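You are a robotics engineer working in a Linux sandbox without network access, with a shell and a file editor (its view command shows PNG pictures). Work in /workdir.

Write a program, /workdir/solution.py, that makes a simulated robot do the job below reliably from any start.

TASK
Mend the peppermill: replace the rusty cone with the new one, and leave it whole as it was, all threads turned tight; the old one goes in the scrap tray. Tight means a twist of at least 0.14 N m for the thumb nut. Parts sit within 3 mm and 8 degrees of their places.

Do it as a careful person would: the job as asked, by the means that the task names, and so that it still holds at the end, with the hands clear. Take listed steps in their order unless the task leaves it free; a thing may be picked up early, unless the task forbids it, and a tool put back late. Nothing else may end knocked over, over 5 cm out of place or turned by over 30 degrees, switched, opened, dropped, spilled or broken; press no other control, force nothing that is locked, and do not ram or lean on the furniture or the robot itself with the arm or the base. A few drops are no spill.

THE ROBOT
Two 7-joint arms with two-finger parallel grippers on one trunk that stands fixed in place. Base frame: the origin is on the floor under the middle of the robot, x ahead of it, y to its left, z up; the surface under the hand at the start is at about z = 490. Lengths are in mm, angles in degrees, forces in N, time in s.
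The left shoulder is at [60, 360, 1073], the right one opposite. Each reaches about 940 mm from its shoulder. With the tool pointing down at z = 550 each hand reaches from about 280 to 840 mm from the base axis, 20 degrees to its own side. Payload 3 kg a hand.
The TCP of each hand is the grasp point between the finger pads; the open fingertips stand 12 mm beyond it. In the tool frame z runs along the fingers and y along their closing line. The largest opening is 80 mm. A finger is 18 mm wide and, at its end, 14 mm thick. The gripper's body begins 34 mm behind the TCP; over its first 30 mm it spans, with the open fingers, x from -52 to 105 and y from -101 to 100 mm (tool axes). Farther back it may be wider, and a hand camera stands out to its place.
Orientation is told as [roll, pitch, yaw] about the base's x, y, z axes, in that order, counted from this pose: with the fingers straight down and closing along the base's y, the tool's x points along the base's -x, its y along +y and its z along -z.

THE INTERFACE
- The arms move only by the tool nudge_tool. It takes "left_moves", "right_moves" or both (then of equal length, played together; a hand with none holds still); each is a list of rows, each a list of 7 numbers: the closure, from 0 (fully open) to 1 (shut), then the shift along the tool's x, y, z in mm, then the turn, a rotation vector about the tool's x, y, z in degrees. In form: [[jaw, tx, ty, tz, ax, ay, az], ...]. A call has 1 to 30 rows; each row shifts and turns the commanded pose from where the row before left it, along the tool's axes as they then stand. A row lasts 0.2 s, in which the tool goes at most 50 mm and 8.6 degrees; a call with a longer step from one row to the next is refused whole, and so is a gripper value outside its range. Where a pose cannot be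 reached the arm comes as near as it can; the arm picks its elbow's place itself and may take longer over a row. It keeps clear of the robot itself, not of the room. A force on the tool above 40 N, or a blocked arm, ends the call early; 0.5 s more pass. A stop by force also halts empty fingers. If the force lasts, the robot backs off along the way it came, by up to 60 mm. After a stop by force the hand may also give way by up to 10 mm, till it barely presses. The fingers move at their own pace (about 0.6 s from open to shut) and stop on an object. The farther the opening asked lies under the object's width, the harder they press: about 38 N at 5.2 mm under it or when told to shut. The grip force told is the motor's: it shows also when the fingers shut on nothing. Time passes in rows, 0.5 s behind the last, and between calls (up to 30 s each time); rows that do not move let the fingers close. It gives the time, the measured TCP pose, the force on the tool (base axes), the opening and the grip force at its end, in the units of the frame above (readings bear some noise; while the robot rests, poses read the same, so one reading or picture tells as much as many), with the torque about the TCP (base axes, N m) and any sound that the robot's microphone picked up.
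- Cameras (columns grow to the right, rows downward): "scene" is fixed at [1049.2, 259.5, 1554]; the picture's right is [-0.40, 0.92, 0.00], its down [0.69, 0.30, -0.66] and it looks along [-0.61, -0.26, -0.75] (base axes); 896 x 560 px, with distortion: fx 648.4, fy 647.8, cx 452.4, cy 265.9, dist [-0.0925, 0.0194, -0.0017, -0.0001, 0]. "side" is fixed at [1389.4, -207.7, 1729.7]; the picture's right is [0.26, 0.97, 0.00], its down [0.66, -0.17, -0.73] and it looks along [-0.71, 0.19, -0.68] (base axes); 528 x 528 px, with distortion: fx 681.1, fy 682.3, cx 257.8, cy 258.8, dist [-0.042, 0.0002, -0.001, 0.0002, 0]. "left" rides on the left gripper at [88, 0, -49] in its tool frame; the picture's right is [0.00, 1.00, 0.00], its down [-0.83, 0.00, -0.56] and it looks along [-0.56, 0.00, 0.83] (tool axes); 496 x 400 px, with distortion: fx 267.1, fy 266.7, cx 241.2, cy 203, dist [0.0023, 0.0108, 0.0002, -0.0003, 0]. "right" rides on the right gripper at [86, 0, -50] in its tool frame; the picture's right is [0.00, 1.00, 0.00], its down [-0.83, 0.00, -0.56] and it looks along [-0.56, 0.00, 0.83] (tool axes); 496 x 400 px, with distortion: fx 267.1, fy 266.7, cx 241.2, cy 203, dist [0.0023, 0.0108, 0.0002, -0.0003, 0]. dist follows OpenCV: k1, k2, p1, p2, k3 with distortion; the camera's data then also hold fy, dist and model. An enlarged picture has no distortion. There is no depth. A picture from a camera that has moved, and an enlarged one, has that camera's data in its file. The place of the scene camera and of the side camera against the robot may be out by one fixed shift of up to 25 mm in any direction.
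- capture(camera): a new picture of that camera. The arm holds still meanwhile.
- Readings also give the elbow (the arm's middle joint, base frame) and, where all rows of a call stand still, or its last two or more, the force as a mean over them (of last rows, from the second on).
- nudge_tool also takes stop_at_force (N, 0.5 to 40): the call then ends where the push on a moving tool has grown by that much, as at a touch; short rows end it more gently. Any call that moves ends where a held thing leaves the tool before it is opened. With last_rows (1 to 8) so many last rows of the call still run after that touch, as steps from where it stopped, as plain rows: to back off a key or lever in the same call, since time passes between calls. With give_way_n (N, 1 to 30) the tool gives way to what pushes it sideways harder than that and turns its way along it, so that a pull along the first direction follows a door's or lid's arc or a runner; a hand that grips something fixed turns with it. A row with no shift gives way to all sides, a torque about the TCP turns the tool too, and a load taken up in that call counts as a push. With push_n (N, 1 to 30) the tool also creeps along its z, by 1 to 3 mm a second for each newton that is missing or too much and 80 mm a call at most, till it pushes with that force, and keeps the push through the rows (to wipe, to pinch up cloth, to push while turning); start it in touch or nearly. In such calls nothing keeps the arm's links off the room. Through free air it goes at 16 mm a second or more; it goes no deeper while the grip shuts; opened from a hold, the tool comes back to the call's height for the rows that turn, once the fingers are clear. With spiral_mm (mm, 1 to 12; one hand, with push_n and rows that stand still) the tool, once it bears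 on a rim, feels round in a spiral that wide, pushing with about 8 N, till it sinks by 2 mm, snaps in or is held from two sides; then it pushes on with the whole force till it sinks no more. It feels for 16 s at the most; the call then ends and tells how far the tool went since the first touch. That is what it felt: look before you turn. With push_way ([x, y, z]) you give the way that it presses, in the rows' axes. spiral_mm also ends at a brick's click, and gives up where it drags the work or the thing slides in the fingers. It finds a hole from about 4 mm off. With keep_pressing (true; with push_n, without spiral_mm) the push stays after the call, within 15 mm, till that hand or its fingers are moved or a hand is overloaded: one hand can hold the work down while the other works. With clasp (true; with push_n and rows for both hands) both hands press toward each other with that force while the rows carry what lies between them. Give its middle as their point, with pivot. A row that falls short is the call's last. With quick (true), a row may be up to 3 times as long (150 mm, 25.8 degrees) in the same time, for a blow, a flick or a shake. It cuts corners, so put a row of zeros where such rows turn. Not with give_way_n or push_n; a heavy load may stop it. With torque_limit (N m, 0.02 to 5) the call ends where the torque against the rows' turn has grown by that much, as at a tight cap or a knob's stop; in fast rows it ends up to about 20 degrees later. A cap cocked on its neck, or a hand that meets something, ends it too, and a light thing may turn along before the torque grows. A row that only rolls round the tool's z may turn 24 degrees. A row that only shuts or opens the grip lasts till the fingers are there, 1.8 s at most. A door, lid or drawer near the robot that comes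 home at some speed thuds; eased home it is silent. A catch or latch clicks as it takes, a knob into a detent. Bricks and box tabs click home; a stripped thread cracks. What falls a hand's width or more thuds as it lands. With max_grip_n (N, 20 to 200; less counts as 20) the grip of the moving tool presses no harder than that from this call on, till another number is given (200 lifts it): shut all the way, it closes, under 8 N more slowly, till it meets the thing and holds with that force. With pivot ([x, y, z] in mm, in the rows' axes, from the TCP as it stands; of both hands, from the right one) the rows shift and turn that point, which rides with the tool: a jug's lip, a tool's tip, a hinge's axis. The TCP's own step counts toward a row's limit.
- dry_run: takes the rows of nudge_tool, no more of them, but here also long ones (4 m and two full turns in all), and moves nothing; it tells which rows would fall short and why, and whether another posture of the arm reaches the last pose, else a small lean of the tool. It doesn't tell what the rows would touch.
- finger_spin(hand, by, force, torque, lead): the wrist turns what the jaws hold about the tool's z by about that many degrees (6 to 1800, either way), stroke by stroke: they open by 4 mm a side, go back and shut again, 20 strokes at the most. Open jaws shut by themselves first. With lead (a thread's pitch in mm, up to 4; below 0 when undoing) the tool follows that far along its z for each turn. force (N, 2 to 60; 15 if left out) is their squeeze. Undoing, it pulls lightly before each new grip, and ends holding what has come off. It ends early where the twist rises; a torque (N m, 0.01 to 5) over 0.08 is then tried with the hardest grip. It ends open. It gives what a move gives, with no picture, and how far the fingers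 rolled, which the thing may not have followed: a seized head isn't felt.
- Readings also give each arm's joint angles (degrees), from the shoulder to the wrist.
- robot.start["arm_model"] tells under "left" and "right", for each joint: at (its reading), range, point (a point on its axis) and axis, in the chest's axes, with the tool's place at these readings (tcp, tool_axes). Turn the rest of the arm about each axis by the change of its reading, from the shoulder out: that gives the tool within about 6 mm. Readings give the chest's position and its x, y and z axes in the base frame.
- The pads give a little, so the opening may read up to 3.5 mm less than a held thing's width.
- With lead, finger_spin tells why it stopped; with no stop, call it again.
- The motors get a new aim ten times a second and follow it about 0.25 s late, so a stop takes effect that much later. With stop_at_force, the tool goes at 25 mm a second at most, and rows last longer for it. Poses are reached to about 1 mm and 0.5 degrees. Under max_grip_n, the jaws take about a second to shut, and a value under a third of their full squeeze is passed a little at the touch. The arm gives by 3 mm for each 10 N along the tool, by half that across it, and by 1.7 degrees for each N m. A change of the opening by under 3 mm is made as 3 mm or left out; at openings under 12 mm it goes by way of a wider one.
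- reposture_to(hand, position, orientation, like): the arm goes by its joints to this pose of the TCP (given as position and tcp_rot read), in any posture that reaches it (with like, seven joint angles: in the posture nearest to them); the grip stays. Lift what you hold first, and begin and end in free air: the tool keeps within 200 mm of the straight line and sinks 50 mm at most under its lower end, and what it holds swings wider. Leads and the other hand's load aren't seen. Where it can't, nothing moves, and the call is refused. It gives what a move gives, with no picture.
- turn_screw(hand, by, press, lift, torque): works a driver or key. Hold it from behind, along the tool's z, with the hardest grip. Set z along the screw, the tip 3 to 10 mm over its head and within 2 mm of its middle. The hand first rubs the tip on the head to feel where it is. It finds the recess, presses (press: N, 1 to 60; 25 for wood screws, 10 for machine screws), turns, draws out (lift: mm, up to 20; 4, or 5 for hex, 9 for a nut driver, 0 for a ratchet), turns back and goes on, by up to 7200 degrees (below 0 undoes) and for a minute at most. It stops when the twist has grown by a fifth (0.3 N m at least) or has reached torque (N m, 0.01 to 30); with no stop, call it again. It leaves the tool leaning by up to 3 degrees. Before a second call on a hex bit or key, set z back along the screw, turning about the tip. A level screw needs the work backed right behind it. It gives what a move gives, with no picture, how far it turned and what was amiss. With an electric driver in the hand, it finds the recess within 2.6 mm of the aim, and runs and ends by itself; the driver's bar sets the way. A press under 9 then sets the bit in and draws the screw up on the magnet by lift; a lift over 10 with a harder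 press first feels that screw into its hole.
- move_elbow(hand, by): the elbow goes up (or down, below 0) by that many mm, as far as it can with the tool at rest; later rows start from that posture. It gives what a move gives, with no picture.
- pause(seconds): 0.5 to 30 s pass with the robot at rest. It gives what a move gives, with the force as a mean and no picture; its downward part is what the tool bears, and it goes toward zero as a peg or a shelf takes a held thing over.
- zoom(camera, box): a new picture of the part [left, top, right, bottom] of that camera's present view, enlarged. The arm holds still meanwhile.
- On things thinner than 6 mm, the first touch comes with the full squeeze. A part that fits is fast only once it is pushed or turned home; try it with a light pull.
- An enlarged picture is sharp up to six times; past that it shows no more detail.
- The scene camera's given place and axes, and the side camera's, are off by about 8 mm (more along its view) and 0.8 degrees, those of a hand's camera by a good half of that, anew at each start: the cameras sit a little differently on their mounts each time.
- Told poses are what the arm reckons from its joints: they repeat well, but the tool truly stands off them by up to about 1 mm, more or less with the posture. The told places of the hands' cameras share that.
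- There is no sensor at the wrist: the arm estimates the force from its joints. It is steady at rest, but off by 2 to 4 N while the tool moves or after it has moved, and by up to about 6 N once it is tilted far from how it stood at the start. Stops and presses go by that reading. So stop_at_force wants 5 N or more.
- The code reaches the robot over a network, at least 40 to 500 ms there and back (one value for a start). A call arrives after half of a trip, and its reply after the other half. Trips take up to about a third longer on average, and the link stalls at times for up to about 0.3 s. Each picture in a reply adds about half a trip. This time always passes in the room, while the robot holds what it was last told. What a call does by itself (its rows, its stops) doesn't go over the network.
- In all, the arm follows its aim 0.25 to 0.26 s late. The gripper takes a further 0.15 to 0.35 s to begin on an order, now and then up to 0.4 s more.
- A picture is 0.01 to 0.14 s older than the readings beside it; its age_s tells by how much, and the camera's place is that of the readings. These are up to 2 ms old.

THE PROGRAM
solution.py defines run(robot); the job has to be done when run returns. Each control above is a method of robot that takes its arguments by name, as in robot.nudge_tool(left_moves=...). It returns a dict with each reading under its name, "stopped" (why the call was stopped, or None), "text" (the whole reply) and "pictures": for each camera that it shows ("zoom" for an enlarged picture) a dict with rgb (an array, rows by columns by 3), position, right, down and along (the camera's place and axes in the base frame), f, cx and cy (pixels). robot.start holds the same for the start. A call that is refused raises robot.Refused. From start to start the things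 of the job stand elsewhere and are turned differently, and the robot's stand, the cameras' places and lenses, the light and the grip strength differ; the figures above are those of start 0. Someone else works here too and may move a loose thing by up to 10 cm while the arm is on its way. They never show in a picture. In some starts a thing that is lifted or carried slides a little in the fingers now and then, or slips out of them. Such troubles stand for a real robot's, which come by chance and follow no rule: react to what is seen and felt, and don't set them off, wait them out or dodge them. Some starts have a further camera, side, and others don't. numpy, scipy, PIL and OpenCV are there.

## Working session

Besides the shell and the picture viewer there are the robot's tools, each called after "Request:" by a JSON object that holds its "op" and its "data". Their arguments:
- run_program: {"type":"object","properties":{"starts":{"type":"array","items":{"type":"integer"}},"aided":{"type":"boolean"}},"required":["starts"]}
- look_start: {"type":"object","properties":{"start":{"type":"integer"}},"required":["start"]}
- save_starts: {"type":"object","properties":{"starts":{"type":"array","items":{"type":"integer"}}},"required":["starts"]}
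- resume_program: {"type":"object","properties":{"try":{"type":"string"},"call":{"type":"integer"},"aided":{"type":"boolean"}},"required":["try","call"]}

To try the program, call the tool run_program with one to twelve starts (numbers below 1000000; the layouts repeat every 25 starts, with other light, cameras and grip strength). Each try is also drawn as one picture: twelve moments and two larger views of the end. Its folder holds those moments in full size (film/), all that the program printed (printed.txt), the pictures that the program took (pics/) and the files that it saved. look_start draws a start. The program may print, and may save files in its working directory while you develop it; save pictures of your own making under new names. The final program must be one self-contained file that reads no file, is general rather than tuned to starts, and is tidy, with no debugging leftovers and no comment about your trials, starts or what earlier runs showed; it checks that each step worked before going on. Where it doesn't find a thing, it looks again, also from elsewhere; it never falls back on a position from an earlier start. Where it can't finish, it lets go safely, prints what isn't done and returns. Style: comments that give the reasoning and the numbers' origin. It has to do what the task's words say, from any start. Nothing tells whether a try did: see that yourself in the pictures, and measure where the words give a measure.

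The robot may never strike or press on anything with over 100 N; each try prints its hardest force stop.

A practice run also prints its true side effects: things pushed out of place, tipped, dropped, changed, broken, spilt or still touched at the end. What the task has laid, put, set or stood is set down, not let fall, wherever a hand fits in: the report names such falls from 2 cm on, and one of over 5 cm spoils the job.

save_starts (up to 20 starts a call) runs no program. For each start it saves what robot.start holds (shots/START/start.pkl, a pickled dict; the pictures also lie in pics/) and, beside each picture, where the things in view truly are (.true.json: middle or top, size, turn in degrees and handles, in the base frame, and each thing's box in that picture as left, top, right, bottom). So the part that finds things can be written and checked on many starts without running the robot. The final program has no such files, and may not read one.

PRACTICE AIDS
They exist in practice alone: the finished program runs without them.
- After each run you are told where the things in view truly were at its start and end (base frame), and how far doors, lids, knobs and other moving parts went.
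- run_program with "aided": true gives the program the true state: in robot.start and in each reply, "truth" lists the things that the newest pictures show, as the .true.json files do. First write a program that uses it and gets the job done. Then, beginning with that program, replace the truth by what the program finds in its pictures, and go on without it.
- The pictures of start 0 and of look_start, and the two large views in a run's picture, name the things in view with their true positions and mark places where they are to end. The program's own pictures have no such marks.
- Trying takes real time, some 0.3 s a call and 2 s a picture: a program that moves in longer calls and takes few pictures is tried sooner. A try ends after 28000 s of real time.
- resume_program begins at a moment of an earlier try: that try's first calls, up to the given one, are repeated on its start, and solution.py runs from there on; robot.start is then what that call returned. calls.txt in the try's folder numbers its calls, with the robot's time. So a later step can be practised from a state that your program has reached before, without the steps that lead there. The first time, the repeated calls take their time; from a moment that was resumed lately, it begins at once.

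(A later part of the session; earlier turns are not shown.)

```bash
cd /workdir; wc -l src/*.py; cat dev/build.sh; ls dev; ls runs | tail -20
```

```text
  187 src/a_geometry.py
   74 src/b2_parts.py
   74 src/b_models.py
  293 src/c_vision.py
  120 src/d_arm.py
  458 src/e_eyes.py
  689 src/f_job.py
 1895 total
#!/bin/bash
cd /workdir; cat src/a_geometry.py src/b_models.py src/b2_parts.py src/c_vision.py src/d_arm.py src/e_eyes.py $(ls src/f_job.py 2>/dev/null) "$@" > solution.py; python3 -m py_compile solution.py && wc -l solution.py
base.py
build.sh
cal_009_start0.pkl
cal_009_start3.pkl
debug.py
e1.py
e2.py
e3.py
e4.py
e5.py
e6.py
e7.py
e8.py
fallback_019.py
g_proto.py
h1.py
h2.py
h3.py
lg.sh
meas.py
meas2.py
meas3.py
mont.py
p1.py
p2.py
p3.py
p4.py
p5.py
rec.sh
res.sh
sub.py
t1.py
t2.py
t3.py
t4.py
t5.py
vt.py
x1.py
024_start5
024_start8
025_start5
026_start14
026_start16
026_start3
026_start5
026_start7
026_start8
027_start16
028_start5
029_start5
030_start14
031_start3
032_start1
032_start10
032_start11
032_start4
032_start6
032_start9
```

```bash
cd /workdir; cat src/a_geometry.py src/b_models.py src/b2_parts.py
```

```text
"""Mend the peppermill with the left arm and its hand camera.

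The mill is a stack on a fixed spindle: cone, bridge, setting wheel, crank, thumb nut. Only the
nut has a thread. The program unscrews it, lays the upper four parts out on the table, stands the
rusty cone in the scrap tray, and builds the stack up again over the new cone.

The metal parts mirror their surroundings, so their colour says little. They are found by their
edges instead: a model of each thing is fitted to the edges in enlarged pictures. Lengths are in
mm and angles in degrees; a pose is a 4 x 4 matrix from a thing's own frame to the base frame.
"""
import contextlib
import itertools
import math
from dataclasses import dataclass, field

import cv2
import numpy as np
from numpy.lib.stride_tricks import sliding_window_view
from scipy.ndimage import map_coordinates
from scipy.spatial.transform import Rotation


class Failure(Exception):
    """A step cannot be finished."""


class Setback(Exception):
    """A step went wrong in a way that a new look and a new attempt may mend."""


# ---------------------------------------------------------------------------------------- poses

def shift(x=0.0, y=0.0, z=0.0):
    pose = np.eye(4)
    pose[:3, 3] = x, y, z
    return pose


def turn(x=0.0, y=0.0, z=0.0):
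    """The pose that turns by this rotation vector."""
    pose = np.eye(4)
    pose[:3, :3] = cv2.Rodrigues(np.radians([x, y, z]))[0]
    return pose


def apply(pose, points):
    return np.asarray(points) @ pose[:3, :3].T + pose[:3, 3]


def varied(pose, change):
    """The pose shifted by change[:3] along its own axes and turned by change[3:] about them."""
    return pose @ shift(*change[:3]) @ turn(*change[3:6])


def wrap(angle, period=360.0):
    return (angle + period / 2) % period - period / 2


def bearing(vector):
    return math.degrees(math.atan2(vector[1], vector[0]))


def tilt(pose):
    return math.degrees(math.acos(np.clip(pose[2, 2], -1, 1)))


def apart(a, b):
    """The level distance between two poses."""
    return float(np.linalg.norm(a[:2, 3] - b[:2, 3]))


inv = np.linalg.inv


# --------------------------------------------------------------------------------------- shapes

def segment(a, b, step):
    """Points and directions along a straight edge."""
    count = max(1, round(np.linalg.norm(b - a) / step))
    return a + (np.arange(count)[:, None] + 0.5) / count * (b - a), np.tile(b - a, (count, 1))


class Lathe:
    """A turned body. Its profile lists (radius, height) upward; rings are its sharp edges."""

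    def __init__(self, profile, rings, bore=-99.0, at=(0.0, 0.0), outline=True):
        self.radii, self.heights = np.array(profile, float).T
        self.bores = np.broadcast_to(bore, len(profile))
        self.rings, self.outline = rings, outline
        self.at = np.array([*at, 0.0])

    def gap(self, points):
        """Roughly the distance of points from the body; below zero inside it."""
        x, y, z = np.moveaxis(points - self.at, -1, 0)
        r = np.hypot(x, y)
        return np.maximum.reduce([r - np.interp(z, self.heights, self.radii),
                                  np.interp(z, self.heights, self.bores) - r,
                                  self.heights[0] - z, z - self.heights[-1]])

    def _arc(self, radius, height, a):
        return (self.at + np.c_[radius * np.cos(a), radius * np.sin(a), 0 * a + height],
                np.c_[-np.sin(a), np.cos(a), 0 * a])

    def _circle(self, radius, height, step):
        count = max(8, int(2 * np.pi * radius / step))
        return self._arc(radius, height, np.linspace(0, 2 * np.pi, count, endpoint=False))

    def surface(self, step):
        count = 2 + int((self.heights[-1] - self.heights[0]) / step)
        heights = np.linspace(self.heights[0], self.heights[-1], count)
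        return np.vstack([self._circle(np.interp(z, self.heights, self.radii), z, step)[0]
                          for z in heights])

    def edges(self, eye, step):
        """Points and directions of the rings, and of the outline as seen from the eye."""
        found = [self._circle(radius, height, step) for radius, height in self.rings]
        if not self.outline:
            return found
        x, y, z = eye - self.at
        toward, slopes = math.atan2(y, x), np.diff(self.radii) / np.diff(self.heights)
        # The line of sight grazes each face of the profile this far round from the eye's side.
        grazes = np.arccos(np.clip((self.radii[1:] + slopes * (z - self.heights[1:]))
                                   / max(math.hypot(x, y), 1e-6), -1, 1))
        for k, side in itertools.product(range(len(slopes)), (-1, 1)):
            ends = np.c_[self.radii, self.heights][k:k + 2]
            if 0 < grazes[k] < np.pi:
                a = toward + side * grazes[k]
                found.append(segment(*(self.at + [r * np.cos(a), r * np.sin(a), h]
                                       for r, h in ends), step))
            # From one face to the next, the outline runs along the corner between them.
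            radius, height = ends[0]
            if k and slopes[k] < slopes[k - 1] and (radius, height) not in self.rings:
                a = np.arange(*sorted(grazes[k - 1:k + 1]), step / radius)
                found.append(self._arc(radius, height, toward + side * a))
        return found


class Block:
    """A box between two corners; lines lists its sharp edges as pairs of end points."""

    def __init__(self, low, high, lines=()):
        self.low, self.high = np.minimum(low, high), np.maximum(low, high)
        self.lines = np.array(lines, float)

    def gap(self, points):
        return np.maximum(self.low - points, points - self.high).max(axis=-1)

    def surface(self, step):
        ticks = [np.linspace(a, b, 2 + int((b - a) / step)) for a, b in zip(self.low, self.high)]
        points = np.stack(np.meshgrid(*ticks), -1).reshape(-1, 3)
        return points[self.gap(points) > -1e-6]

    def edges(self, eye, step):
        return [segment(a, b, step) for a, b in self.lines]


class Shape:
    """A thing as a set of pieces; step is the spacing of the points taken along its edges."""

    def __init__(self, step, *pieces):
        self.step, self.pieces = step, pieces
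        self.round = len(pieces) == 1
        self.points = np.vstack([piece.surface(min(4 * step, 8.0)) for piece in pieces])
        self.middle = (self.points.min(axis=0) + self.points.max(axis=0)) / 2
        self.size = float(np.linalg.norm(self.points - self.middle, axis=1).max())

    def gap(self, points):
        return np.min([piece.gap(points) for piece in self.pieces], axis=0)

    def hides(self, points, eye):
        """Which points the shape hides from the eye, all in the shape's own frame."""
        rays = eye - points
        length = np.linalg.norm(rays, axis=1, keepdims=True)
        rays = rays / length
        # Each ray is probed inside the shape's bounding ball, most finely near its start.
        nearest = ((self.middle - points) * rays).sum(axis=1, keepdims=True)
        first = np.clip(nearest - self.size, 0.4, length)
        last = np.clip(nearest + self.size, 0.4, length)
        t = first + (last - first) * np.linspace(0, 1, 24) ** 1.5
        return (self.gap(points[:, None] + t[..., None] * rays[:, None]) < -0.2).any(axis=1)

    def edges(self, eye, coarse=1.0):
        """Points and directions of the edges that can be seen from the eye."""
        found = [e for piece in self.pieces for e in piece.edges(eye, self.step * coarse)]
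        points, directions = (np.vstack(column) for column in zip(*found))
        seen = ~self.hides(points, eye)
        return points[seen], directions[seen]


def rails(x0, x1, half, z):
    """The two long edges of a bar along x."""
    return [[(x0, y, z), (x1, y, z)] for y in (-half, half)]


def frame(half_x, half_y, z, corner):
    """The four sides of a rectangle, short of its rounded corners."""
    return (rails(corner - half_x, half_x - corner, half_y, z)
            + [[(x, corner - half_y, z), (x, half_y - corner, z)] for x in (-half_x, half_x)])


# Sizes are measured on the things themselves, in enlarged pictures from several sides. Each
# frame has its origin on the axis at the thing's foot, z upward and x along the bar or arm.
RIM, SPINDLE_TIP, BOARD_THICKNESS, TRAY_FLOOR = 118.0, 164.0, 14.0, 4.0
HOPPER_RADIUS, KNOB = 52.0, 80.0
MILL = Shape(
    3.0,
    Block((-64, -64, 0), (64, 64, 85), frame(64, 64, 85, 8)),
    Block((-7, -74, 10), (7, 74, 40)),   # the drawer's knob, on whichever side it is
    Lathe([(22, 85), (40, 98), (52, 114), (52, RIM)], [(52, RIM), (46, RIM)],
          bore=(20, 32, 43, 46), outline=False),
    *(Block((x * 44, y * 12, RIM), (x * 54, y * 18, RIM + 6))   # the lugs beside the bridge
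      for x in (-1, 1) for y in (-1, 1)),
    Lathe([(4, 85), (4, SPINDLE_TIP)], [], outline=False))
# The tray's edges are its rim's outer one and the line where its wall rounds off into the foot.
# The rim's inner edge is white on white and often faint, so only a third of it is counted.
TRAY = Shape(
    3.0,
    Block((-45, -55, 0), (45, 55, TRAY_FLOOR),
          frame(45.3, 55.2, 21.8, 10) + frame(45.3, 55.2, 7, 10) + frame(41.6, 51.6, 21.8, 33)),
    *(Block((s * 41.6, -55, 0), (s * 45.3, 55, 21.8)) for s in (-1, 1)),
    *(Block((-45, s * 51.6, 0), (45, s * 55.2, 21.8)) for s in (-1, 1)))
CONE = Shape(
    0.8,
    Lathe([(16.7, 0), (16.7, 4), (8.2, 24.1), (7.5, 24.5), (7.5, 42.9), (6.5, 44)],
          [(16.7, 0), (8.2, 24.1), (7.5, 42.9), (6.5, 44), (4.3, 44)], bore=4.3))
BRIDGE = Shape(
    1.0,
    Lathe([(14.5, 0), (14.5, 12.2), (14, 13)],
          [(14.5, 0.2), (14.5, 12.2), (14, 13), (9, 13), (8.2, 11.6), (8.2, 0)], bore=8.2),
    *(Block((s * 9, -10.9, 0), (s * 56, 10.9, 6),
            [line for z in (0.2, 6) for line in rails(s * 9, s * 52, 10.9, z)]
            + [[(s * 56, -7, z), (s * 56, 7, z)] for z in (0.2, 6)]) for s in (-1, 1)))
WHEEL = Shape(
    1.0,
    Lathe([(18, 0), (18, 9.3), (17.4, 10)],
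          [(18, 0.5), (18, 9.3), (17.4, 10), (5.15, 10), (4.35, 9.15), (4.7, 0)], bore=4.35))
CRANK = Shape(
    1.0,
    Lathe([(11.9, 0), (11.9, 13.2), (11.4, 14)],
          [(11.9, 0.4), (11.9, 13.2), (11.4, 14), (5.05, 14), (4.3, 13.15), (4.6, 0)], bore=4.3),
    Block((12, -6.1, 4.0), (87, 6.1, 7.2), rails(12, 86, 6.1, 4.0) + rails(12, 86, 6.1, 7.2)),
    Lathe([(4.5, 7.2), (6.5, 14), (11.5, 26.9), (10.8, 34.9), (4.8, 39.9)],
          [(10.8, 34.9), (4.8, 39.9)], at=(KNOB, 0)))
NUT = Shape(
    0.7,
    Lathe([(13.6, 0), (13.6, 14.5), (13.4, 15.5), (10.8, 18.5), (8.8, 20.4), (5.5, 21.7),
           (2, 22.3)], [(5.1, 0), (13.45, 1.1), (13.4, 15.5)]))

PADS_OFF = 0.37   # the pads' middle plane lies this far along the tool's y


def fingers(opening):
    """The dark finger pads in the tool frame, with the edges that the hand camera sees."""
    pads = []
    for side in (-1, 1):
        inner, outer = (PADS_OFF + side * (opening / 2 + d) for d in (0.0, 9.3))
        first, last = inner + side * 2, outer - side * 2
        pads.append(Block((-9, inner, -5.85), (9, outer, 9), [
            [(9, first, 9), (9, last, 9)], [(9, first, -5.85), (9, last, -5.85)],
            [(-9, first, -5.85), (-9, last, -5.85)], [(9, outer, -5), (9, outer, 8)]]))
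    return Shape(0.5, *pads)


def finger_blocks(opening):
    """The whole fingers in the tool frame; they thicken outward toward the palm."""
    return [Block((-half, side * opening / 2, z0), (half, side * (opening / 2 + thick), z1))
            for side in (-1, 1) for half, thick, z0, z1 in ((9, 15, -6, 12), (11, 27, -34, -6))]


# The rest of the hand as the fixed cameras show it, each part grown by 4 mm: the palm in two
# steps, a block on its back, the camera in two steps, and the wrist.
PALM = Shape(2.0, Block((-23, -104, -66), (23, 104, -31)), Block((-34, -104, -127), (34, 104, -63)),
             Block((-56, -20, -86), (0, 20, -42)), Block((0, -21, -102), (111, 21, -58)),
             Block((68, -21, -58), (101, 21, -46)), Block((-48, -48, -180), (48, 92, -106)))
BOARD = Shape(10.0, Block((-215, -150, 0), (215, 150, BOARD_THICKNESS),
                          frame(215, 150, BOARD_THICKNESS, 20) + frame(215, 150, 1, 20)))


def hand_points(opening):
    return np.vstack([PALM.points] + [block.surface(6.0) for block in finger_blocks(opening)])


def attitudes(yaws, pitches, rolls):
    return [turn(z=yaw) @ turn(y=pitch) @ turn(x=roll)
            for yaw, pitch, roll in itertools.product(yaws, pitches, rolls)]


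ALL_ROUND, ACROSS = tuple(range(0, 360, 15)), (0, 180)


@dataclass(eq=False)
class Thing:
    name: str
    shape: Shape
    attitudes: list       # samples of the ways in which it may come to lie
    seat: float = 0.0     # the height of its foot in the mill
    period: int = 360     # the turn after which it looks the same on the spindle
    grip: float = 0.0     # the TCP's height over its foot
    skews: tuple = ALL_ROUND   # yaws of the tool against it at which the fingers fit
    handles: tuple = ()   # (point, skews) of each shank or bar by which it can be carried
    rest: np.ndarray = field(default_factory=shift)   # how it stands on a level top

    def span(self, hold):
        """Middle and width of what is between the pads; they give by 0.8 mm in all."""
        x, y, z = apply(hold, self.shape.points).T
        y = y[(abs(x) < 9) & (abs(y) < 30) & (abs(z - 3) < 9)]
        return ((y.max() + y.min()) / 2, y.max() - y.min() - 0.8) if len(y) else (0.0, 0.0)

    def clears(self, hold):
        """Whether nothing but the pads touches it when it is held like this."""
        points, width = apply(hold, self.shape.points), self.span(hold)[1]
        return width > 10 and all(block.gap(points).min() > 0
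                                  for block in [*finger_blocks(width + 3), *PALM.pieces])


# The fingertips stand 12 mm beyond the TCP and are kept 1.5 mm or more over the part's foot.
# Bridge and cones are held higher, so that the palm stays over the spindle's tip.
nut = Thing('thumb nut', NUT, attitudes(range(0, 360, 20), [0], range(5, 180, 15)),
            156.0, 15, 14.5, handles=[((0, 0, 8), ALL_ROUND)])
crank = Thing('crank', CRANK, attitudes(range(0, 360, 6), (-12, 0, 12), range(-80, 280, 20)),
              142.0, 360, 13.5, (0, -20, 20),
              [((KNOB, 0, 31), ALL_ROUND), ((0, 0, 8), ALL_ROUND), ((35, 0, 6), ACROSS)],
              shift(z=0.8) @ turn(y=2.5))
# The wheel is the same on both faces.
wheel = Thing('setting wheel', WHEEL, attitudes(ALL_ROUND, [0], range(0, 91, 15)),
              132.0, 45, 13.5, handles=[((0, 0, 5), ALL_ROUND)])
bridge = Thing('bridge', BRIDGE, attitudes(range(0, 180, 6), range(-24, 25, 12), range(0, 360, 30)),
               RIM, 180, 14.5, ACROSS, [((x, 0, 6), ACROSS) for x in (0, 27, -27, 44, -44)])
old_cone, new_cone = (Thing(name, CONE, attitudes(range(0, 360, 12), [0], range(0, 136, 15)),
                            88.0, 15, 45.0, handles=[((0, 0, 39), ALL_ROUND)])
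                      for name in ('rusty cone', 'new cone'))
tray = Thing('scrap tray', TRAY, attitudes(range(0, 180, 4), [0], [0]))
NUT_WIDTH = 26.2   # the opening that is read when the pads hold the nut
PITCH = 1.25       # of the spindle's M8 thread
THREAD = 7.5       # how far the nut rises from its seat till it is free
```

```bash
cd /workdir; cat src/c_vision.py src/d_arm.py
```

```text
# --------------------------------------------------------------------------------------- vision

class View:
    """A picture with its camera. error leads from the camera's told pose to its true one."""

    def __init__(self, picture, error=np.eye(4)):
        self.told = shift(*picture['position'])
        self.told[:3, :3] = np.array([picture[k] for k in ('right', 'down', 'along')]).T
        self.pose = self.told @ error
        self.focal = np.array([picture['f'], picture.get('fy', picture['f'])])
        self.centre = np.array([picture['cx'], picture['cy']])
        self.rgb = np.ascontiguousarray(picture['rgb'])
        if picture.get('dist') is not None:
            matrix = np.vstack([np.c_[np.diag(self.focal), self.centre], [0, 0, 1]])
            self.rgb = cv2.undistort(self.rgb, matrix, np.array(picture['dist'], float))
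        self.limit = np.array(self.rgb.shape[1::-1]) - 1
        smooth = cv2.GaussianBlur(self.rgb.astype(np.float32), (0, 0), 1.0)
        self.gy, self.gx = np.gradient(smooth, axis=(0, 1))
        # Most pixels show no edge, so the median slope is that of the grain.
        self.grain = max(1.5, 2.5 * float(np.median(np.sqrt((self.gx**2 + self.gy**2).sum(2)))))
        self.fields = {}
        self.screens = []   # (shape, pose) of known things that may hide others

    def pixels(self, local):
        """The pixels of points that are given in the camera's frame."""
        return self.centre + self.focal * local[..., :2] / np.maximum(local[..., 2:], 1.0)

    def at_height(self, pixels, height):
        rays = np.c_[(pixels - self.centre) / self.focal, np.ones(len(pixels))]
        rays = rays @ self.pose[:3, :3].T
        return self.pose[:3, 3] + rays * (height - self.pose[2, 3]) / rays[:, 2:]

    def scale(self, point):
        """Pixels per mm at a point."""
        return self.focal[0] / max(apply(inv(self.pose), point)[2], 1.0)

    def shows(self, pixels):
        return ((pixels > 2) & (pixels < self.limit - 2)).all(axis=-1)

    def colours(self, points):
        u, v = np.moveaxis(self.pixels(apply(inv(self.pose), points)), -1, 0)
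        return np.stack([map_coordinates(self.rgb[..., c].astype(np.float32), [v, u], order=1)
                         for c in range(3)], -1)

    def field(self, blur):
        """Edge directions as complex numbers of twice the angle, whatever the contrast."""
        if blur not in self.fields:
            xx, yy, xy = ((a * b).sum(2) for a, b in
                          ((self.gx, self.gx), (self.gy, self.gy), (self.gx, self.gy)))
            level = cv2.dilate(xx + yy, np.ones((5, 5))) + self.grain**2
            parts = [cv2.GaussianBlur(v / level, (0, 0), blur) for v in (xx - yy, 2 * xy)]
            self.fields[blur] = np.pad(parts[0] + 1j * parts[1], 1).astype(np.complex64)
        return self.fields[blur]

    def field_at(self, blur, local):
        """The same at points in the camera's frame; it is zero outside the picture."""
        spots = np.clip(self.pixels(local.astype(np.float32)) + 1.5, 0, self.limit + 2).astype(int)
        return self.field(blur)[spots[..., 1], spots[..., 0]]

    def project(self, local, points, directions):
        """The pixels of a shape's edge points, and the edges' normals in the picture."""
        pixels = self.pixels(apply(local, points))
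        along = self.pixels(apply(local, points + 1e-3 * directions)) - pixels
        along /= np.linalg.norm(along, axis=1, keepdims=True) + 1e-12
        return pixels, along[:, ::-1] * [1, -1]

    def outline(self, shape, local, coarse=1.0):
        """The edges of a shape posed in the camera's frame: points, pixels, pixel normals."""
        points, directions = shape.edges(inv(local)[:3, 3], coarse)
        for screen, pose in self.screens:
            camera = inv(pose) @ self.pose
            seen = ~screen.hides(apply(camera @ local, points), camera[:3, 3])
            points, directions = points[seen], directions[seen]
        return points, *self.project(local, points, directions)

    def in_sight(self, shape, pose):
        """The share of a shape's edges that is in the picture and not behind other things."""
        local = inv(self.pose) @ pose
        return (self.shows(self.outline(shape, local)[1]).sum()
                / max(len(shape.edges(inv(local)[:3, 3])[0]), 1))

    def edges_near(self, pixels, normals, reach):
        """The offset of the likeliest edge along each normal, and its weight from 0 to 1."""
        t = np.arange(-math.ceil(reach) - 1.0, math.ceil(reach) + 1.5, 0.5)
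        spots = (pixels[:, None] + t[:, None] * normals[:, None]).astype(np.float32)
        gx, gy = (cv2.remap(g, spots, None, cv2.INTER_LINEAR) for g in (self.gx, self.gy))
        across = ((gx * normals[:, :1, None] + gy * normals[:, 1:, None]) ** 2).sum(2)
        total = (gx**2 + gy**2).sum(2)
        before, here, after = across[:, :-2], across[:, 1:-1], across[:, 2:]
        # An edge counts if it runs within 25 degrees of the model's.
        peak = (here >= before) & (here > after) & (here > 0.82 * total[:, 1:-1])
        weight = peak * here / (here + self.grain**2)
        best = (np.arange(len(pixels)), (weight * np.exp(-(t[1:-1] / reach) ** 2)).argmax(1))
        a, b, c = before[best], here[best], after[best]
        offset = t[1:-1][best[1]] + 0.25 * (a - c) / np.minimum(a - 2 * b + c, -1e-6)
        return np.clip(offset, t[0], t[-1]), weight[best] * self.shows(pixels)


COARSE, FINE = (3.0, 2.0), (1.5, 1.0, 0.6, 0.4)


def fit(sights, place, spread, reaches=FINE):
    """Find the parameters that lay the shapes' edges on those of the pictures.

    sights lists (view, shape); place(parameters) gives each shape's pose in its camera's frame;
    spread is how far each parameter is expected to lie from zero. Each round looks for edges
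    within its reach, in mm. Returns the parameters and the share of the edges that was found.
    """
    spread = np.array(spread, float)
    x = np.zeros(len(spread))
    for reach in reaches:
        matches = []
        for (view, shape), local in zip(sights, place(x)):
            scale = view.focal[0] / max(apply(local, shape.middle)[2], 1.0)
            points, pixels, normals = view.outline(shape, local)
            if len(points) < 20:
                return x, 0.0
            offset, weight = view.edges_near(pixels, normals, max(reach * scale, 4 * reach))
            # The models are good to about 0.15 mm, the edges in a picture to half a pixel.
            matches.append((view, points, pixels + offset[:, None] * normals, normals, weight,
                            max(0.15 * scale, 0.5)))

        def misfit(x):
            return np.concatenate([
                ((view.pixels(apply(local, points)) - target) * normals).sum(1) / noise
                for (view, points, target, normals, _, noise), local in zip(matches, place(x))])

        found = np.concatenate([m[4] for m in matches])
        # Neighbouring points share their errors: a picture counts as 25 independent ones.
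        worth = np.concatenate([m[4] * 25 / len(m[4]) for m in matches])
        error = misfit(x)
        slopes = np.array([(misfit(x + d) - error) / 0.01 for d in 0.01 * np.eye(len(x))]).T
        step = np.zeros(len(x))
        for _ in range(6):
            weight = worth / (1 + ((error + slopes @ step) / (3 * reach)) ** 2)
            step = -np.linalg.solve(slopes.T @ (weight[:, None] * slopes) + np.diag(spread**-2),
                                    slopes.T @ (weight * error) + x * spread**-2)
        x = x + step
    return x, float(np.mean(found * (abs(misfit(x)) < 2)))


def refine(view, shape, pose, spread, axes=np.eye(3)):
    """Fit one pose. spread holds for shifts along and turns about the axes (base by default)."""
    def moved(x):
        return (shift(*(pose[:3, 3] + axes @ x[:3])) @ turn(*(axes @ x[3:]))
                @ shift(*-pose[:3, 3]) @ pose)
    camera = inv(view.pose)
    x, share = fit([(view, shape)], lambda x: [camera @ moved(x)], spread)
    return share, moved(x)


def template(normals):
    """The factors that turn a field's values into 1 where its edges have these normals."""
    return ((normals[:, 0] - 1j * normals[:, 1]) ** 2).astype(np.complex64)


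def scan(view, shape, poses, half, ways=np.eye(3)[:2]):
    """Slide the shape from each pose by up to half along two ways; the best places come first."""
    camera, hits = inv(view.pose), []
    for pose in poses:
        points, pixels, normals = view.outline(shape, camera @ pose, coarse=2.0)
        if view.shows(pixels).sum() < 10:
            continue
        # The wider the scan, the more the edges are blurred: some 50 x 50 slides always cover it.
        scale = view.scale(apply(pose, shape.middle))
        blur = max(1.0, round(max(0.6 * min(shape.step, 1.5), half / 30) * scale * 2) / 2)
        ticks = np.linspace(-half, half, 1 + 2 * math.ceil(half * scale / blur / 1.2))
        slides = np.stack(np.meshgrid(ticks, ticks), -1).reshape(-1, 2) @ ways
        local = apply(camera @ pose, points) + (slides @ camera[:3, :3].T)[:, None]
        score = (view.field_at(blur, local) @ template(normals)).real / len(points)
        hits.append((float(score.max()) * math.sqrt(blur), shift(*slides[score.argmax()]) @ pose))
    return [pose for _, pose in sorted(hits, key=lambda hit: -hit[0])]


def locate(view, shape, poses, half, spread, axes=np.eye(3), tries=3):
    """The best fit (share of edges found, pose) near the poses, sliding in the axes' x-y plane."""
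    hits = scan(view, shape, poses, half, axes.T[:2])[:tries]
    return max((refine(view, shape, pose, spread, axes) for pose in hits),
               key=lambda hit: hit[0], default=(0.0, poses[0]))


def sweep(view, thing, point, half):
    """The twelve likeliest poses of a thing that lies any way within half mm of a point.

    The picture's edges are sorted into twelve directions and mapped onto the level plane through
    the point. There a slide of the thing is a plain shift, so all slides are scored at once.
    """
    shape, camera = thing.shape, inv(view.pose)
    cell = shape.size / 24
    slides, width = math.ceil(half / cell), cell * view.scale(point)
    ticks = np.arange(-slides - 48, slides + 49) * cell
    plane = point + np.stack(np.meshgrid(ticks, ticks, [0], indexing='ij'), -1)[:, :, 0]
    spots = view.pixels(apply(camera, plane)).astype(np.float32) + 1
    # Each edge is widened by about a cell, since the attitudes are only samples.
    disc = cv2.getStructuringElement(cv2.MORPH_ELLIPSE, (1 + 2 * round(0.7 * width),) * 2)
    layers = []
    for way in np.exp(-2j * np.pi * np.arange(12) / 12).astype(np.complex64):
        layer = cv2.dilate(np.maximum((view.field(1.0) * way).real, 0) ** 2, disc)
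        layer = cv2.GaussianBlur(layer, (0, 0), width / 2)
        layers.append(cv2.remap(layer, spots, None, cv2.INTER_LINEAR))
    windows = sliding_window_view(np.array(layers), (1 + 2 * slides,) * 2, axis=(1, 2))

    hits = []
    for attitude in thing.attitudes:
        pose = shift(*point) @ attitude @ shift(*-shape.middle)
        edges = shape.edges(apply(inv(pose), view.pose[:3, 3]), 1.5 * cell / shape.step)
        pixels, normals = view.project(camera @ pose, *edges)
        cells = np.clip((view.at_height(pixels, point[2]) - point)[:, :2] / cell + 48.5, 0, 96)
        ways = np.round(np.arctan2(normals[:, 1], normals[:, 0]) * 12 / np.pi) % 12
        keys = np.c_[ways, cells].astype(int)
        # Edges that fall together count once. Chance alone gives about 0.1 for each.
        keys = keys[np.unique(keys // 2, axis=0, return_index=True)[1]]
        score = (windows[tuple(keys.T)].mean(axis=0) - 0.1) * math.sqrt(len(keys))
        best = np.array(np.unravel_index(score.argmax(), score.shape))
        hits.append((score.max(), shift(*(best - slides) * cell) @ pose))

    marks = shape.middle + shape.size * np.array([[0, 0, 0], [0, 0, 1], [not shape.round, 0, 0]])
    found = []
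    for _, pose in sorted(hits, key=lambda hit: -hit[0]):
        if len(found) < 12 and all(np.linalg.norm(apply(pose - other, marks), axis=1).max()
                                   > 0.4 * shape.size for other in found):
            found.append(pose)
    return found


def triangulate(first, second, thing, pose):
    """Fit a pose that the first view suggests to both. Returns the share found and the pose."""
    shape, camera, other = thing.shape, inv(first.pose), inv(second.pose)
    turns = [0.2, 0.2, 10] if thing is tray else [10, 10, 10]   # the tray always stands level
    # The sweep is good to two of its cells.
    swung = [pose @ turn(z=swing) for swing in ([0] if shape.round else [0, -2, 2])]
    pose = next(iter(scan(first, shape, swung, shape.size / 12)), pose)
    x, _ = fit([(first, shape)], lambda x: [camera @ varied(pose, x)], [8, 8, 8, *turns],
               COARSE + FINE[:-1])
    pose = varied(pose, x)
    # One view leaves the distance open.
    ray = apply(pose, shape.middle) - first.pose[:3, 3]
    ways = np.outer([1, 0], ray / np.linalg.norm(ray))
    pose = next(iter(scan(second, shape, [pose], 25, ways)), pose)
    # The last three parameters allow for the arm's own error between the two views.
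    x, share = fit([(first, shape), (second, shape)],
                   lambda x: [camera @ shift(*x[6:]) @ varied(pose, x),
                              other @ shift(*-x[6:]) @ varied(pose, x)],
                   [4, 4, 4, *turns, 0.3, 0.3, 0.3], COARSE + FINE)
    return share, varied(pose, x)


def blue_bowls(view):
    """Where the mill's blue hopper may be, as rough middles of its rim; the largest comes first."""
    red, green, blue = np.moveaxis(cv2.blur(view.rgb, (3, 3)) + 6.0, -1, 0)
    mask = ((blue > 1.3 * green) & (blue > 1.6 * red)).astype(np.uint8)
    mask = cv2.morphologyEx(mask, cv2.MORPH_OPEN, np.ones((3, 3)))
    count, labels, stats, middles = cv2.connectedComponentsWithStats(mask)
    found, used = [], np.zeros(count, bool)
    for label in sorted(range(1, count), key=lambda k: -stats[k, cv2.CC_STAT_AREA])[:5]:
        if used[label] or stats[label, cv2.CC_STAT_AREA] < 60:
            continue
        # Bridge and crank cut the bowl into several patches.
        near = np.linalg.norm(middles - middles[label], axis=1) < stats[label, 2:4].max()
        used |= near
        rows, columns = np.nonzero(near[labels] & (labels > 0))
        rays = np.c_[(np.c_[columns, rows] - view.centre) / view.focal, np.ones(len(rows))]
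        rays /= np.linalg.norm(rays, axis=1, keepdims=True)
        # Seen head-on from any side, the bowl is as wide as its rim, which gives its distance.
        facing = Rotation.align_vectors([[0, 0, 1]], [rays.mean(axis=0)])[0]
        rays = facing.apply(rays)
        middle, radius = cv2.minEnclosingCircle((rays[:, :2] / rays[:, 2:]).astype(np.float32))
        local = facing.inv().apply([*middle, 1.0]) * HOPPER_RADIUS / radius
        found.append(apply(view.pose, local))
    # The job is set out on a table in front of the robot.
    return [rim for rim in found if 250 < rim[0] < 1150 and abs(rim[1]) < 750 and rim[2] > 450]


def oddities(view, size, height):
    """Where unknown things stand out from the ground, as points at a height, and how much."""
    scale = view.focal[0] / (view.pose[2, 3] - height)
    ground = cv2.medianBlur(view.rgb, min(2 * int(1.75 * size * scale) + 1, 255))
    odd = np.abs(np.log((view.rgb + 12.0) / (ground + 12.0))).max(axis=2).astype(np.float32)
    known = np.zeros(odd.shape, np.uint8)
    for shape, pose in view.screens:
        for piece in shape.pieces:
            pixels = view.pixels(apply(inv(view.pose) @ pose, piece.surface(8.0)))
            cv2.fillConvexPoly(known, cv2.convexHull(pixels.clip(-9999, 9999).astype(np.int32)), 1)
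    odd[cv2.dilate(known, np.ones((7, 7))) > 0] = 0
    # The opening takes out what is as thin as a groove in the table.
    odd = cv2.morphologyEx(odd, cv2.MORPH_OPEN, np.ones((3, 3)))
    odd = cv2.GaussianBlur(odd, (0, 0), 5 * scale)
    window = np.ones((1 + 2 * int(min(size, 30) * scale),) * 2)
    # The grain of the wood differs from its surroundings by up to a fifth.
    rows, columns = np.nonzero((odd == cv2.dilate(odd, window)) & (odd > 0.22))
    return view.at_height(np.c_[columns, rows], height), odd[rows, columns]


# ------------------------------------------------------------------------------------------ arm

DOWN = np.diag([-1.0, 1.0, -1.0, 1.0])   # the tool at roll, pitch and yaw zero


def tool(position, yaw, lean=(0.0, 0.0)):
    """A tool pose: fingers down, turned by yaw, then leaned by a level rotation vector."""
    return shift(*position) @ turn(*lean) @ turn(z=yaw) @ DOWN


class Arm:
    """One arm. Rows count from the commanded pose, so that is kept here as aim."""

    def __init__(self, robot, side):
        self.robot, self.side = robot, side
        self.shoulder = np.array([60.0, 360.0 if side == 'left' else -360.0, 1073.0])
        low, high = robot.start['arm_model'][side]['range'][6]
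        self.roll_middle, self.roll_half = (low + high) / 2, (high - low) / 2
        self.read(robot.start)
        self.aim = self.pose
        self.asked = min(self.opening, 80.0)

    def read(self, reply):
        angles = reply[f'{self.side}_tcp_rot']
        self.pose = shift(*reply[f'{self.side}_position'])
        self.pose[:3, :3] = Rotation.from_euler('xyz', angles, degrees=True).as_matrix()
        self.pose = self.pose @ DOWN
        self.opening = reply[f'{self.side}_opening']
        self.force = np.array(reply[f'{self.side}_wrist_force'])
        self.torque = np.array(reply[f'{self.side}_wrist_torque'])

    def middle_yaw(self, position):
        """The yaw at which the last joint is in the middle of its range."""
        return bearing(position - self.shoulder) + self.roll_middle

    def coordinates(self, pose):
        """Position, yaw and lean of a pose, with the yaw counted as the last joint runs."""
        axis = np.cross([0, 0, -1], pose[:3, 2])
        lean = axis[:2] / max(np.linalg.norm(axis), 1e-9) * tilt(pose @ DOWN)
        middle = self.middle_yaw(pose[:3, 3])
        yaw = bearing((turn(*-lean) @ pose @ DOWN)[:3, 0])
        return np.array([*pose[:3, 3], middle + wrap(yaw - middle), *lean])

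    def wrist(self, pose):
        """By the arm's model the wrist lies 210 mm behind the TCP and 88 mm off the tool's axis."""
        axis = pose[:3, 2]
        behind = pose[:3, 3] - 210 * axis
        inward = np.cross(np.cross(axis, self.shoulder - behind), axis)
        return behind + 88 * inward / np.linalg.norm(inward)

    def slack(self, pose):
        """How far a pose lies within reach: the stretched arm carries the wrist 719 mm out."""
        return 719 - np.linalg.norm(self.wrist(pose) - self.shoulder)

    def reaches(self, pose):
        off = abs(self.coordinates(pose)[3] - self.middle_yaw(pose[:3, 3]))
        return self.slack(pose) > 0 and off < self.roll_half - 12

    def within_reach(self, pose, margin=12.0):
        """The pose, drawn in level toward the shoulder as far as needed."""
        while self.slack(pose) < margin and apart(pose, shift(*self.shoulder)) > 300:
            inward = (self.shoulder - pose[:3, 3])[:2]
            pose = shift(*(2 * inward / np.linalg.norm(inward))) @ pose
        return pose

    def play(self, poses, **options):
        """Run one row to each pose. Returns why the arm stopped short, or None."""
        for first in range(0, len(poses), 30):
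            rows = []
            for pose in poses[first:first + 30]:
                step = inv(self.aim) @ pose
                angles = Rotation.from_matrix(step[:3, :3]).as_rotvec(degrees=True)
                rows.append([1 - self.asked / 80, *step[:3, 3].tolist(), *angles.tolist()])
                self.aim = pose
            reply = self.robot.nudge_tool(**{f'{self.side}_moves': rows}, **options)
            self.read(reply)
            if reply['stopped'] or 'push_n' in options:
                self.aim = self.pose
            if reply['stopped']:
                return reply['stopped']
        return None

    def line(self, start, goal, step=45.0, angle=8.0):
        """Poses from start to goal, with a shorter step at each end for a gentle start and stop."""
        a, b = self.coordinates(start), self.coordinates(goal)
        swing = abs(b[3] - a[3]) + np.linalg.norm(b[4:] - a[4:])
        count = math.ceil(max(np.linalg.norm(b[:3] - a[:3]) / step, swing / angle, 1e-6))
        shares = np.append((np.arange(count) + 0.5) / count, 1.0)
        return [tool(c[:3], c[3], c[4:]) for c in a + shares[:, None] * (b - a)]

    def move(self, *goals):
        """Go through free air, resting at each goal so that the lagging arm cuts no corner."""
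        poses = []
        for start, goal in zip((self.aim, *goals), goals):
            if not np.allclose(start, goal, atol=0.01):
                poses += self.line(start, goal) + [goal]
        stopped = self.play(poses + [goals[-1]])
        # One reading may be a millimetre short of settled, but their mean is the true aim.
        aim, reading = self.coordinates(self.aim), self.coordinates(self.pose)
        c = aim + (reading - aim) * (0.2 if np.abs(reading - aim).max() < 3 else 1.0)
        self.aim = tool(c[:3], c[3], c[4:])
        return stopped

    def feel(self, goal, force=6.0, speed=25.0):
        """Go slowly toward the goal until the push grows by force. Returns why it stopped."""
        poses = self.line(self.aim, goal, step=speed * 0.2, angle=2.0)
        stopped = self.play(poses, stop_at_force=force)
        way = goal[:3, 3] - poses[0][:3, 3]
        if stopped and np.linalg.norm(way) > 0.1:
            # The aim now lies on the line, as far along as the tool got.
            left = (goal[:3, 3] - self.pose[:3, 3]) @ way / (way @ way)
            self.aim = shift(*(-left * way)) @ goal
        return stopped

    def grip(self, opening):
        """Set the fingers in a call of its own: they begin late, and must be done before a move."""
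        self.asked = opening
        self.play([self.aim])
```

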